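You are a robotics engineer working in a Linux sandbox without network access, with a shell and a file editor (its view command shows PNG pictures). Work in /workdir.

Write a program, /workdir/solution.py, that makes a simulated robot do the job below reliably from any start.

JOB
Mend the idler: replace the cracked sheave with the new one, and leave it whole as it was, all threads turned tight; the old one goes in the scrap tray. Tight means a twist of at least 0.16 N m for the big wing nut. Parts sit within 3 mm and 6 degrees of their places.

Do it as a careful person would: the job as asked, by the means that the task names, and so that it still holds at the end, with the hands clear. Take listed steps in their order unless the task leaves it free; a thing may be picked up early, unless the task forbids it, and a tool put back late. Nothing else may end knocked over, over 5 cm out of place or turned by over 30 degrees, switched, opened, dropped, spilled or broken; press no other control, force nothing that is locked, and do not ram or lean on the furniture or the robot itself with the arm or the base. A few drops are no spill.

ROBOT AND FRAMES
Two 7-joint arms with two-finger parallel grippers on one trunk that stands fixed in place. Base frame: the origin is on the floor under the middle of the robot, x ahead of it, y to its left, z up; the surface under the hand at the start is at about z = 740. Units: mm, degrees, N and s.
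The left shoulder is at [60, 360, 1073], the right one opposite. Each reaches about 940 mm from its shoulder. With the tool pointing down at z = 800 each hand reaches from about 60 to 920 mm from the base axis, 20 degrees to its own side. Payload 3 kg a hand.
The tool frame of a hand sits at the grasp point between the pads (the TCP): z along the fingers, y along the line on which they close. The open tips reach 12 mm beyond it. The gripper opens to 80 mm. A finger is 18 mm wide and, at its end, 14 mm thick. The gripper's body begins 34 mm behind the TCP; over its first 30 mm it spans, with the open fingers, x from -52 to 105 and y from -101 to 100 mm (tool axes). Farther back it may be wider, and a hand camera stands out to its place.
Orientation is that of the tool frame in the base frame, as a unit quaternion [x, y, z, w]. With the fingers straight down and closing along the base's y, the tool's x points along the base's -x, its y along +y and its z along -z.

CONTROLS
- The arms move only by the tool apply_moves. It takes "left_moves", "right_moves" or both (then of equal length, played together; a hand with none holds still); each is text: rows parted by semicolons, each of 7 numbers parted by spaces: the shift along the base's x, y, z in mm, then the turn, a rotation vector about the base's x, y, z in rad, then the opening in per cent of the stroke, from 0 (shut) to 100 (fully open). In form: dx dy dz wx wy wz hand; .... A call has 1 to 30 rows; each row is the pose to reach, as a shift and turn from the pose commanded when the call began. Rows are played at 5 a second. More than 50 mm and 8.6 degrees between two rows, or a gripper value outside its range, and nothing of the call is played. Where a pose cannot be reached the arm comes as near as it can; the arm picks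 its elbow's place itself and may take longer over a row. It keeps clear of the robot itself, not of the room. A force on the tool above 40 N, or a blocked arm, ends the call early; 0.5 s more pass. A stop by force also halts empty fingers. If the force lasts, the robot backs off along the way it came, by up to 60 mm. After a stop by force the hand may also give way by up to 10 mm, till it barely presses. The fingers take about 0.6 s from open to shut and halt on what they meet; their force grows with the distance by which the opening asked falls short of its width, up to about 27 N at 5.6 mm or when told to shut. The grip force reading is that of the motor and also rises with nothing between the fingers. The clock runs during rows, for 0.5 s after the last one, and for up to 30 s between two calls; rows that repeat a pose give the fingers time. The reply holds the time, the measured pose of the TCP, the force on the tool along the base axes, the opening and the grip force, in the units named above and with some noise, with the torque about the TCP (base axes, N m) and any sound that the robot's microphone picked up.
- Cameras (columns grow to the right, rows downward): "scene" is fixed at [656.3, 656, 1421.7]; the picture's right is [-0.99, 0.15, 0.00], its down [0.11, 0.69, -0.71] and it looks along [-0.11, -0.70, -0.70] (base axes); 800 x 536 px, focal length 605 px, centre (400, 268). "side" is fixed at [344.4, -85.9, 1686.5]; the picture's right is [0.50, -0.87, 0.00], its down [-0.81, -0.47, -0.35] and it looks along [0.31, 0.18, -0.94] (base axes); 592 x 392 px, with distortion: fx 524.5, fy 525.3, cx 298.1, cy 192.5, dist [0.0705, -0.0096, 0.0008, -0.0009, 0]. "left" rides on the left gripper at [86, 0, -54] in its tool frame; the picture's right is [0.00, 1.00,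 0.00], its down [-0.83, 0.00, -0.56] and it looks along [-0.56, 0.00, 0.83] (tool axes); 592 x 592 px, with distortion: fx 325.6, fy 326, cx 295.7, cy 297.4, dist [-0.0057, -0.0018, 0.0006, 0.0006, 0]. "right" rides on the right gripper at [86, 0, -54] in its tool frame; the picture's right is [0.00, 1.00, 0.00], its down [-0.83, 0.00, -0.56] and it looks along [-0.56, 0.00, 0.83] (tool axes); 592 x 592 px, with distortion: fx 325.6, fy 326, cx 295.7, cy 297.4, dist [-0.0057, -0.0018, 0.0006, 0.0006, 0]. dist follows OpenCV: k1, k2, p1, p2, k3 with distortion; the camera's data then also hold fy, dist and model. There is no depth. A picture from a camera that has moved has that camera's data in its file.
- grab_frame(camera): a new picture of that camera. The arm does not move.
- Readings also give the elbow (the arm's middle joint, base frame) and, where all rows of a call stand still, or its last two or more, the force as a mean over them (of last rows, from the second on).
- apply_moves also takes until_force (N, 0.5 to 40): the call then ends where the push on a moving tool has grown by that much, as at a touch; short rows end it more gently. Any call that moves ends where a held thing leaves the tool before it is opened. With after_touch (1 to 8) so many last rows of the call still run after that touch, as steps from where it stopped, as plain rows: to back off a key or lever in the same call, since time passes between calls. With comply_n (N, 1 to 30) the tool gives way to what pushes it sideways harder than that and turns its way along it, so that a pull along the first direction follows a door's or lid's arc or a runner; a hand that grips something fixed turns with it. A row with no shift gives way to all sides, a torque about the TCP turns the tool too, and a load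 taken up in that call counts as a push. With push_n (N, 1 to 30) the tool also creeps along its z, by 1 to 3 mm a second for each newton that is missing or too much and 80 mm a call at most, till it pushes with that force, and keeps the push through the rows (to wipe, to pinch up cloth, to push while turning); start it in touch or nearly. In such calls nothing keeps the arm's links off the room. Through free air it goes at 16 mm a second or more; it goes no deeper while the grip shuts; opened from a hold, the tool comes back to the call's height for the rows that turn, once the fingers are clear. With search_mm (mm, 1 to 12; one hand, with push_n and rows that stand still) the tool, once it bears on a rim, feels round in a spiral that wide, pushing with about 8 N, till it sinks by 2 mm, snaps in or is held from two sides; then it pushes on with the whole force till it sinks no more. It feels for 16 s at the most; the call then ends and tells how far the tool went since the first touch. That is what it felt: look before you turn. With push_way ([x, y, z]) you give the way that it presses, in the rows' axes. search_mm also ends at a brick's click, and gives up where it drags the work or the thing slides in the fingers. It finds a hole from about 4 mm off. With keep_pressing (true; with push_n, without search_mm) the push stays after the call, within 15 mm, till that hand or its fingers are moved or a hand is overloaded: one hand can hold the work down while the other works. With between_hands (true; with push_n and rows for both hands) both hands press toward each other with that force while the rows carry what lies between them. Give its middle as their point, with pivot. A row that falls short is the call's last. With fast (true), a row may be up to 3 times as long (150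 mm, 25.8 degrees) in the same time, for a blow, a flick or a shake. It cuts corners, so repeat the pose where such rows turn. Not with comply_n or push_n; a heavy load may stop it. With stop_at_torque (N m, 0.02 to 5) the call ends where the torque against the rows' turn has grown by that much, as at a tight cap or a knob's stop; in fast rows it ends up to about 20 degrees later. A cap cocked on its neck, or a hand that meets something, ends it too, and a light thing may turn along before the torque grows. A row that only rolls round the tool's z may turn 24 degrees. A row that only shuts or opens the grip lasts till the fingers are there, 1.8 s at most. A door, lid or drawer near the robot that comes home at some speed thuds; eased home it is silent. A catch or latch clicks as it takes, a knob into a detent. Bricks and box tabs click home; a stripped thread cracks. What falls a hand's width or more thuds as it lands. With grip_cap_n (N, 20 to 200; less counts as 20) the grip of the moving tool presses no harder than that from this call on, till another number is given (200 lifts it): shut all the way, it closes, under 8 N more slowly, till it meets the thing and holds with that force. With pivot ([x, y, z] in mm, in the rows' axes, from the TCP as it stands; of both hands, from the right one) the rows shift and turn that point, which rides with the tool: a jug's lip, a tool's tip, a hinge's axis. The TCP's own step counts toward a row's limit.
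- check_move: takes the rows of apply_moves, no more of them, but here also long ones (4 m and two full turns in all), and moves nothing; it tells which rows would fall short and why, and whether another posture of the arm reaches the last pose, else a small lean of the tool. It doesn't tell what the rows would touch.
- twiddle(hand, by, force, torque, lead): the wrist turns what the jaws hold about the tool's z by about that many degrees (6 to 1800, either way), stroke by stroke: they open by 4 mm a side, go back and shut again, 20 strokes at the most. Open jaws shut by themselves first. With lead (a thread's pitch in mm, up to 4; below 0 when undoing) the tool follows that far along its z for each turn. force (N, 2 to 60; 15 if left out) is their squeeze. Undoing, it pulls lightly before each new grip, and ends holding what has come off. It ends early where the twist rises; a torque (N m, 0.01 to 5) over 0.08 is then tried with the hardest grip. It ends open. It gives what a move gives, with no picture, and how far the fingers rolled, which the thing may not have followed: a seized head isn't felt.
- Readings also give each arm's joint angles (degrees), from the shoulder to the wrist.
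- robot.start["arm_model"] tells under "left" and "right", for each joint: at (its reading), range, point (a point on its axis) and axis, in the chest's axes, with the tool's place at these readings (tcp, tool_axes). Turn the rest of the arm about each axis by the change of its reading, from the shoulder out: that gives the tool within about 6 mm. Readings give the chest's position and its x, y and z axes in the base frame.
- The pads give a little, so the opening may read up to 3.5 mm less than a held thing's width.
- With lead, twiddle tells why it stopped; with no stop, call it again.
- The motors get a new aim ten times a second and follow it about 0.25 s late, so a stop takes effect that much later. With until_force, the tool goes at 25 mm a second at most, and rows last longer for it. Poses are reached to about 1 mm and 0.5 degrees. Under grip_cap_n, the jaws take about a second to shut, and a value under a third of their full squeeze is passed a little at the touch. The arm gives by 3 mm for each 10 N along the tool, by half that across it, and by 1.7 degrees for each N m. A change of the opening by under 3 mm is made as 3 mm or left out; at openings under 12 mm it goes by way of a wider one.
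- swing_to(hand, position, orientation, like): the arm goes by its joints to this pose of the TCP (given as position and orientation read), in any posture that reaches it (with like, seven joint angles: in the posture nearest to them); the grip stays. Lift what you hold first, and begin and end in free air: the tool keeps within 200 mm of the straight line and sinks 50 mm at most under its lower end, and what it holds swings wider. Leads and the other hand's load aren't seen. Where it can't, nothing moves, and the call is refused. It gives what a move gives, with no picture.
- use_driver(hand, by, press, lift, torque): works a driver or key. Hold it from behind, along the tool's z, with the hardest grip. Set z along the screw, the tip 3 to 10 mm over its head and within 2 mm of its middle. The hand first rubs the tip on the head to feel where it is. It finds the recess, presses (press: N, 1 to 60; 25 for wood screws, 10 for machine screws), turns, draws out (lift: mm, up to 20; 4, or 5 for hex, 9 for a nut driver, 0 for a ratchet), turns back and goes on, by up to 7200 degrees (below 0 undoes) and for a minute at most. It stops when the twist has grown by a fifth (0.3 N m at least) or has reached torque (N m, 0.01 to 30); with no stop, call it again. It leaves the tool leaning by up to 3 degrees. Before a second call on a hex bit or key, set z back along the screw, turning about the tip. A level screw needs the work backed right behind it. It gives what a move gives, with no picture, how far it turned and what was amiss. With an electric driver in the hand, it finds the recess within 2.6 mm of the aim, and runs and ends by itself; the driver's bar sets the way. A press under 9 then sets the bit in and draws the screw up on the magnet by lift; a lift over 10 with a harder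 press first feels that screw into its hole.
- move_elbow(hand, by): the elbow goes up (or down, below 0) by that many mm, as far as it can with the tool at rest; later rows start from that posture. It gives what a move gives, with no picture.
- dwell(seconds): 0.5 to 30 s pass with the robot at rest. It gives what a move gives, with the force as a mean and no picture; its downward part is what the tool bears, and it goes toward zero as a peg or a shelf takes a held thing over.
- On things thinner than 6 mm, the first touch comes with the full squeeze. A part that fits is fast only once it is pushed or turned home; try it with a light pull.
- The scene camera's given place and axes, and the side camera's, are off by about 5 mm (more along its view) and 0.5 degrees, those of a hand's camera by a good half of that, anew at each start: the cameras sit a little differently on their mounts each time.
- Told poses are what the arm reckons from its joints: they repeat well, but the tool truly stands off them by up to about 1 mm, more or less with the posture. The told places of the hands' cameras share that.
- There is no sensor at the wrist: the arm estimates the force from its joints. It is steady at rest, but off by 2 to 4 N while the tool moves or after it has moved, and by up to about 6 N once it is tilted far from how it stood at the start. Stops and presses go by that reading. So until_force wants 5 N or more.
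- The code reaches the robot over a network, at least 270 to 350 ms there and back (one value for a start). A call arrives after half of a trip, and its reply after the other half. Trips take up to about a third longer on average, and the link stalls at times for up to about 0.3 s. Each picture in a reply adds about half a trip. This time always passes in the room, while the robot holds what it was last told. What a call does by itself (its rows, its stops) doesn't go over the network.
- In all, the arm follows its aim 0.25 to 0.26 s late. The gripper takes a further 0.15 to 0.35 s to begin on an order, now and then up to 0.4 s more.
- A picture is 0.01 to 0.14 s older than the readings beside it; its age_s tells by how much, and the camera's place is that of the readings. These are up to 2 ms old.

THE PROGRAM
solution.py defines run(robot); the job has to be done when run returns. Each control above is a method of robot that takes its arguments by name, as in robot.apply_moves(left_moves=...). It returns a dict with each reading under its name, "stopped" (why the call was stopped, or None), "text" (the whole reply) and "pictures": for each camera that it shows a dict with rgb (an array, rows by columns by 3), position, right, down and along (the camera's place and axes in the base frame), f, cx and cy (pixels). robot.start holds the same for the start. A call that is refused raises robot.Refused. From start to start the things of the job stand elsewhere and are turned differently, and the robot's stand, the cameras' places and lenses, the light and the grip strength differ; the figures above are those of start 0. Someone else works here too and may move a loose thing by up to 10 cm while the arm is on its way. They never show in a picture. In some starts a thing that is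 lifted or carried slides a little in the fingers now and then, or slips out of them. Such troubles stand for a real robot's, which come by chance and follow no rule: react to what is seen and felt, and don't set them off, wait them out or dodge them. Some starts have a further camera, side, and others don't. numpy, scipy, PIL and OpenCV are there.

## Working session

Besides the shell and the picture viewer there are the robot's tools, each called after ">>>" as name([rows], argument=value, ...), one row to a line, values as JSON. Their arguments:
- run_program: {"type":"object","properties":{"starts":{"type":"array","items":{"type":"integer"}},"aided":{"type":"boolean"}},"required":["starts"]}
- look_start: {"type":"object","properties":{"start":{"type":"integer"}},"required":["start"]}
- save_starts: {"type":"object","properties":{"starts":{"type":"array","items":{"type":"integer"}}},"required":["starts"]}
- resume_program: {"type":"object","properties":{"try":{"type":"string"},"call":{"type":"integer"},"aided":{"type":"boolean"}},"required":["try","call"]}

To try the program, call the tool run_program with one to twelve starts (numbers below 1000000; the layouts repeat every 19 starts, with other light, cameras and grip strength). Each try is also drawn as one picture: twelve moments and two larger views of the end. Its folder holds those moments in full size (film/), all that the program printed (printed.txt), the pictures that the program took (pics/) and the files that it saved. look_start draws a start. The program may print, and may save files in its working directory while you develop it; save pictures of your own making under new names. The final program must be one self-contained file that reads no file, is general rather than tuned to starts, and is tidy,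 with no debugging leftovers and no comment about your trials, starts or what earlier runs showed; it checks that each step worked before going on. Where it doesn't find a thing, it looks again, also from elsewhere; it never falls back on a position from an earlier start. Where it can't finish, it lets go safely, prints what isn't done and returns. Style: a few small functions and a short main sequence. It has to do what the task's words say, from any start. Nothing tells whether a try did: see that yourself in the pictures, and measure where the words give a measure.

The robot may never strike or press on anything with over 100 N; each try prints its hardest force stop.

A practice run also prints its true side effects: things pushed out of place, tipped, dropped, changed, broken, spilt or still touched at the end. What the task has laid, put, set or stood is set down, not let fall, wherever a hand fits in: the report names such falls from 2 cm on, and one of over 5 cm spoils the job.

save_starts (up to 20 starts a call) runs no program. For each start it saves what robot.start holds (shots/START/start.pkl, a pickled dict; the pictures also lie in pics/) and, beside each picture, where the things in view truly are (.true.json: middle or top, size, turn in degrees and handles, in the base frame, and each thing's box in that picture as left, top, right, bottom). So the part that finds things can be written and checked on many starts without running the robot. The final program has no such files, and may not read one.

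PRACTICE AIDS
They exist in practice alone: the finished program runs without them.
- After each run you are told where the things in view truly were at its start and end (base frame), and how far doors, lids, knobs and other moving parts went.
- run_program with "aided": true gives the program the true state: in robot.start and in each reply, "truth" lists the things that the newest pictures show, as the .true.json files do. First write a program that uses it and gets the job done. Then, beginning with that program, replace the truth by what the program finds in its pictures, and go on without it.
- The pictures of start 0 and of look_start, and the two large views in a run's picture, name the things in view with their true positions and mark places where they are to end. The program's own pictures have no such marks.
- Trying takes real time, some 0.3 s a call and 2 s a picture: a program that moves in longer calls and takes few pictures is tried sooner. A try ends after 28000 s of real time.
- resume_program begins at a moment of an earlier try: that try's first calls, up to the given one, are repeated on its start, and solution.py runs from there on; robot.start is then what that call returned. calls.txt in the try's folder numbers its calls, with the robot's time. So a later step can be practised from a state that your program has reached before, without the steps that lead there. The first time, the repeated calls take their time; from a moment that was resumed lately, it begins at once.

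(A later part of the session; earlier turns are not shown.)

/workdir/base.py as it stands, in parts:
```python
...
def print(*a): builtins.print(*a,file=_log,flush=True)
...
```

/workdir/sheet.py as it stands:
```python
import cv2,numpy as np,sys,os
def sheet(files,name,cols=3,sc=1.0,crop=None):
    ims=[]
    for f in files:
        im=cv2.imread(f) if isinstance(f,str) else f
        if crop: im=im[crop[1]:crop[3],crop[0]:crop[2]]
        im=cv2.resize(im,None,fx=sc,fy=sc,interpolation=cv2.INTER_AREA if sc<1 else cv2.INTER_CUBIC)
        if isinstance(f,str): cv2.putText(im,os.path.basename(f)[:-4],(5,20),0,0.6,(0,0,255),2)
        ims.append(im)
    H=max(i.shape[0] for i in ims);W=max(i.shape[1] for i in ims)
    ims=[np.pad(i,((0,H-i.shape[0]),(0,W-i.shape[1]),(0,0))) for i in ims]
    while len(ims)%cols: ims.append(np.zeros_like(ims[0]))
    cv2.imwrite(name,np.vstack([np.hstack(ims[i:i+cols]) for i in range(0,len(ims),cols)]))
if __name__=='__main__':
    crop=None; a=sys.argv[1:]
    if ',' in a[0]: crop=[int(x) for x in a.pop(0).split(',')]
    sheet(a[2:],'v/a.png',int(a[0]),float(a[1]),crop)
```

View /workdir/runs/048_start87/film.png

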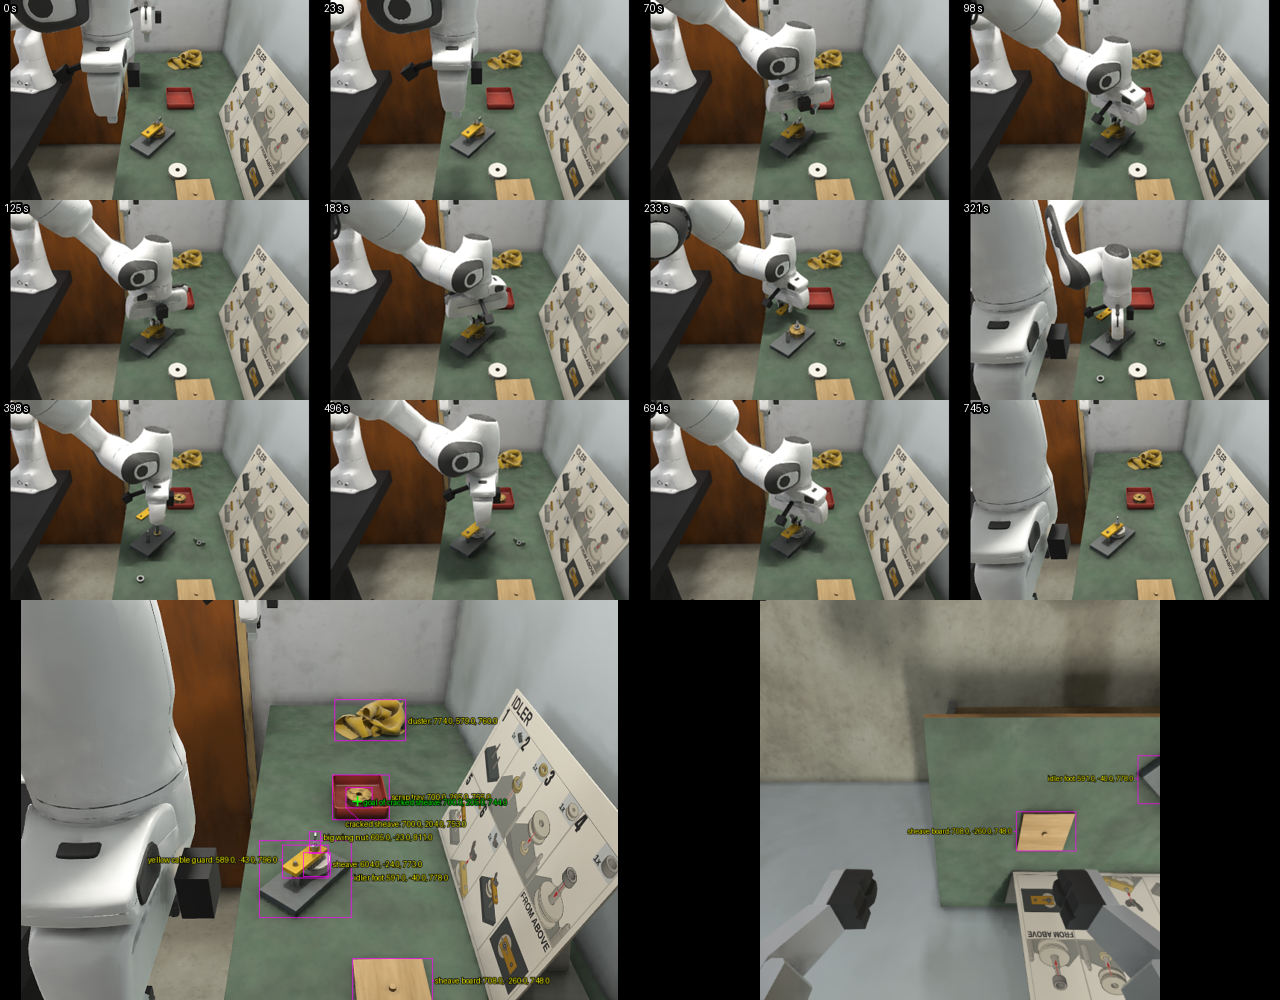

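```bash
cd /workdir; cat > solution.py <<'EOF'
def run(robot):
    print(robot.start['stopped'], robot.start['right_position'], robot.start['right_contact_force'], robot.start['right_gripper_width'], robot.start['left_position'], robot.start['left_contact_force'])
EOF
P=runs/048_start87/pics; python3 sheet.py 4 0.6 $P/156_left.png $P/164_left.png $P/174_left.png $P/207_right.png $P/216_right.png $P/221_right.png $P/228_right.png $P/230_right.png
```

```text
(no output)
```

>>> resume_program(try="048_start87", call=175, aided=true)

```text
start 87: the program ran to its end; ended at 374 s after 0 calls; force stops 0; side effects: none; picture: runs/049_start87/film.png
truly, at the start (base frame, mm): idler foot middle [591.0, -40.0, 778.0], turned -128.0 degrees; sheave middle [663.0, -181.0, 749.0], turned 63.0 degrees; idler spacer middle [605.0, -23.0, 787.0], turned -128.0 degrees; yellow cable guard middle [589.0, -43.0, 796.0], turned -128.0 degrees; big wing nut middle [605.0, -23.0, 811.0], turned -128.0 degrees; cracked sheave middle [605.0, -23.0, 773.0], turned -128.0 degrees; scrap tray top [700.0, 205.0, 744.0], turned -90.0 degrees; scrap tray middle [700.0, 205.0, 755.0], turned -90.0 degrees; sheave board middle [705.0, -260.0, 748.0], turned -88.0 degrees
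truly, at the end (base frame, mm): idler foot middle [591.0, -40.0, 778.0], turned -128.0 degrees; brass thrust ring middle [604.0, -23.0, 761.0], turned -128.0 degrees; sheave middle [662.0, -183.0, 749.0], turned 64.0 degrees; idler spacer middle [554.0, -204.0, 745.0], turned -134.0 degrees; yellow cable guard middle [559.0, 112.0, 744.0], turned -128.0 degrees; big wing nut middle [745.0, -60.0, 751.0], turned 146.0 degrees; cracked sheave middle [700.0, 204.0, 753.0], turned -129.0 degrees; scrap tray top [700.0, 205.0, 744.0], turned -90.0 degrees; sheave board middle [705.0, -259.0, 748.0], turned -89.0 degrees; idler leaflet middle [909.0, -100.0, 885.0], turned -92.0 degrees; scrap tray middle [700.0, 205.0, 755.0], turned -90.0 degrees; duster middle [774.0, 579.0, 760.0], its own corners [[704.0, 493.0, 741.0], [802.0, 536.0, 741.0], [869.0, 698.0, 758.0], [751.0, 512.0, 798.0]], 27% lying open
stopped in row 5 (right hand): the held thing left the tool; the commanded pose is now the measured one [662.7, -181.3, 838.7] [1.3, -0.4, -1.2] 43.0 [480.0, 430.3, 1040.4] [2.7, 1.7, -0.7]
```

```bash
cd /workdir; cp runs/048_start87/solution.py solution.py; cmp solution.py /tmp/sol_046.py && echo restored
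```

```text
restored
```

View /workdir/v/a.png

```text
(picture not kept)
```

```bash
cd /workdir; cmp solution.py /tmp/sol_046.py && echo 'was final'; cat > solution.py <<'EOF'
def run(robot):
    print(robot.start['stopped'], robot.start['left_position'], robot.start['left_contact_force'], robot.start['left_gripper_width'])
EOF
```

```text
was final
```

>>> resume_program(try="048_start87", call=128, aided=true)

```text
start 87: the program ran to its end; ended at 297 s after 0 calls; force stops 0; side effects: none; picture: runs/050_start87/film.png
truly, at the start (base frame, mm): idler foot middle [591.0, -40.0, 778.0], turned -128.0 degrees; sheave middle [663.0, -181.0, 749.0], turned 63.0 degrees; idler spacer middle [605.0, -23.0, 787.0], turned -128.0 degrees; yellow cable guard middle [589.0, -43.0, 796.0], turned -128.0 degrees; big wing nut middle [605.0, -23.0, 811.0], turned -128.0 degrees; cracked sheave middle [605.0, -23.0, 773.0], turned -128.0 degrees; scrap tray top [700.0, 205.0, 744.0], turned -90.0 degrees; scrap tray middle [700.0, 205.0, 755.0], turned -90.0 degrees; sheave board middle [705.0, -260.0, 748.0], turned -88.0 degrees
truly, at the end (base frame, mm): idler foot middle [591.0, -40.0, 778.0], turned -128.0 degrees; sheave middle [663.0, -181.0, 749.0], turned 63.0 degrees; idler spacer middle [554.0, -204.0, 745.0], turned -134.0 degrees; yellow cable guard middle [559.0, 112.0, 744.0], turned -128.0 degrees; big wing nut middle [745.0, -60.0, 751.0], turned 146.0 degrees; cracked sheave middle [604.0, -23.0, 773.0], turned -128.0 degrees; scrap tray top [700.0, 205.0, 744.0], turned -90.0 degrees; scrap tray middle [700.0, 205.0, 755.0], turned -90.0 degrees; sheave board middle [705.0, -260.0, 748.0], turned -88.0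 degrees; idler leaflet middle [909.0, -100.0, 885.0], turned -92.0 degrees
stopped in row 6 (left hand): the held thing left the tool; the commanded pose is now the measured one [604.3, -23.3, 841.1] [2.5, 0.4, -2.2] 21.6
```

```bash
cd /workdir; cp /tmp/sol_046.py solution.py; cmp solution.py runs/048_start87/solution.py && cmp solution.py runs/046_start69/solution.py && echo 'solution.py is the file of the last 24 tries'; wc -l solution.py
```

```text
solution.py is the file of the last 24 tries
1169 solution.py
```

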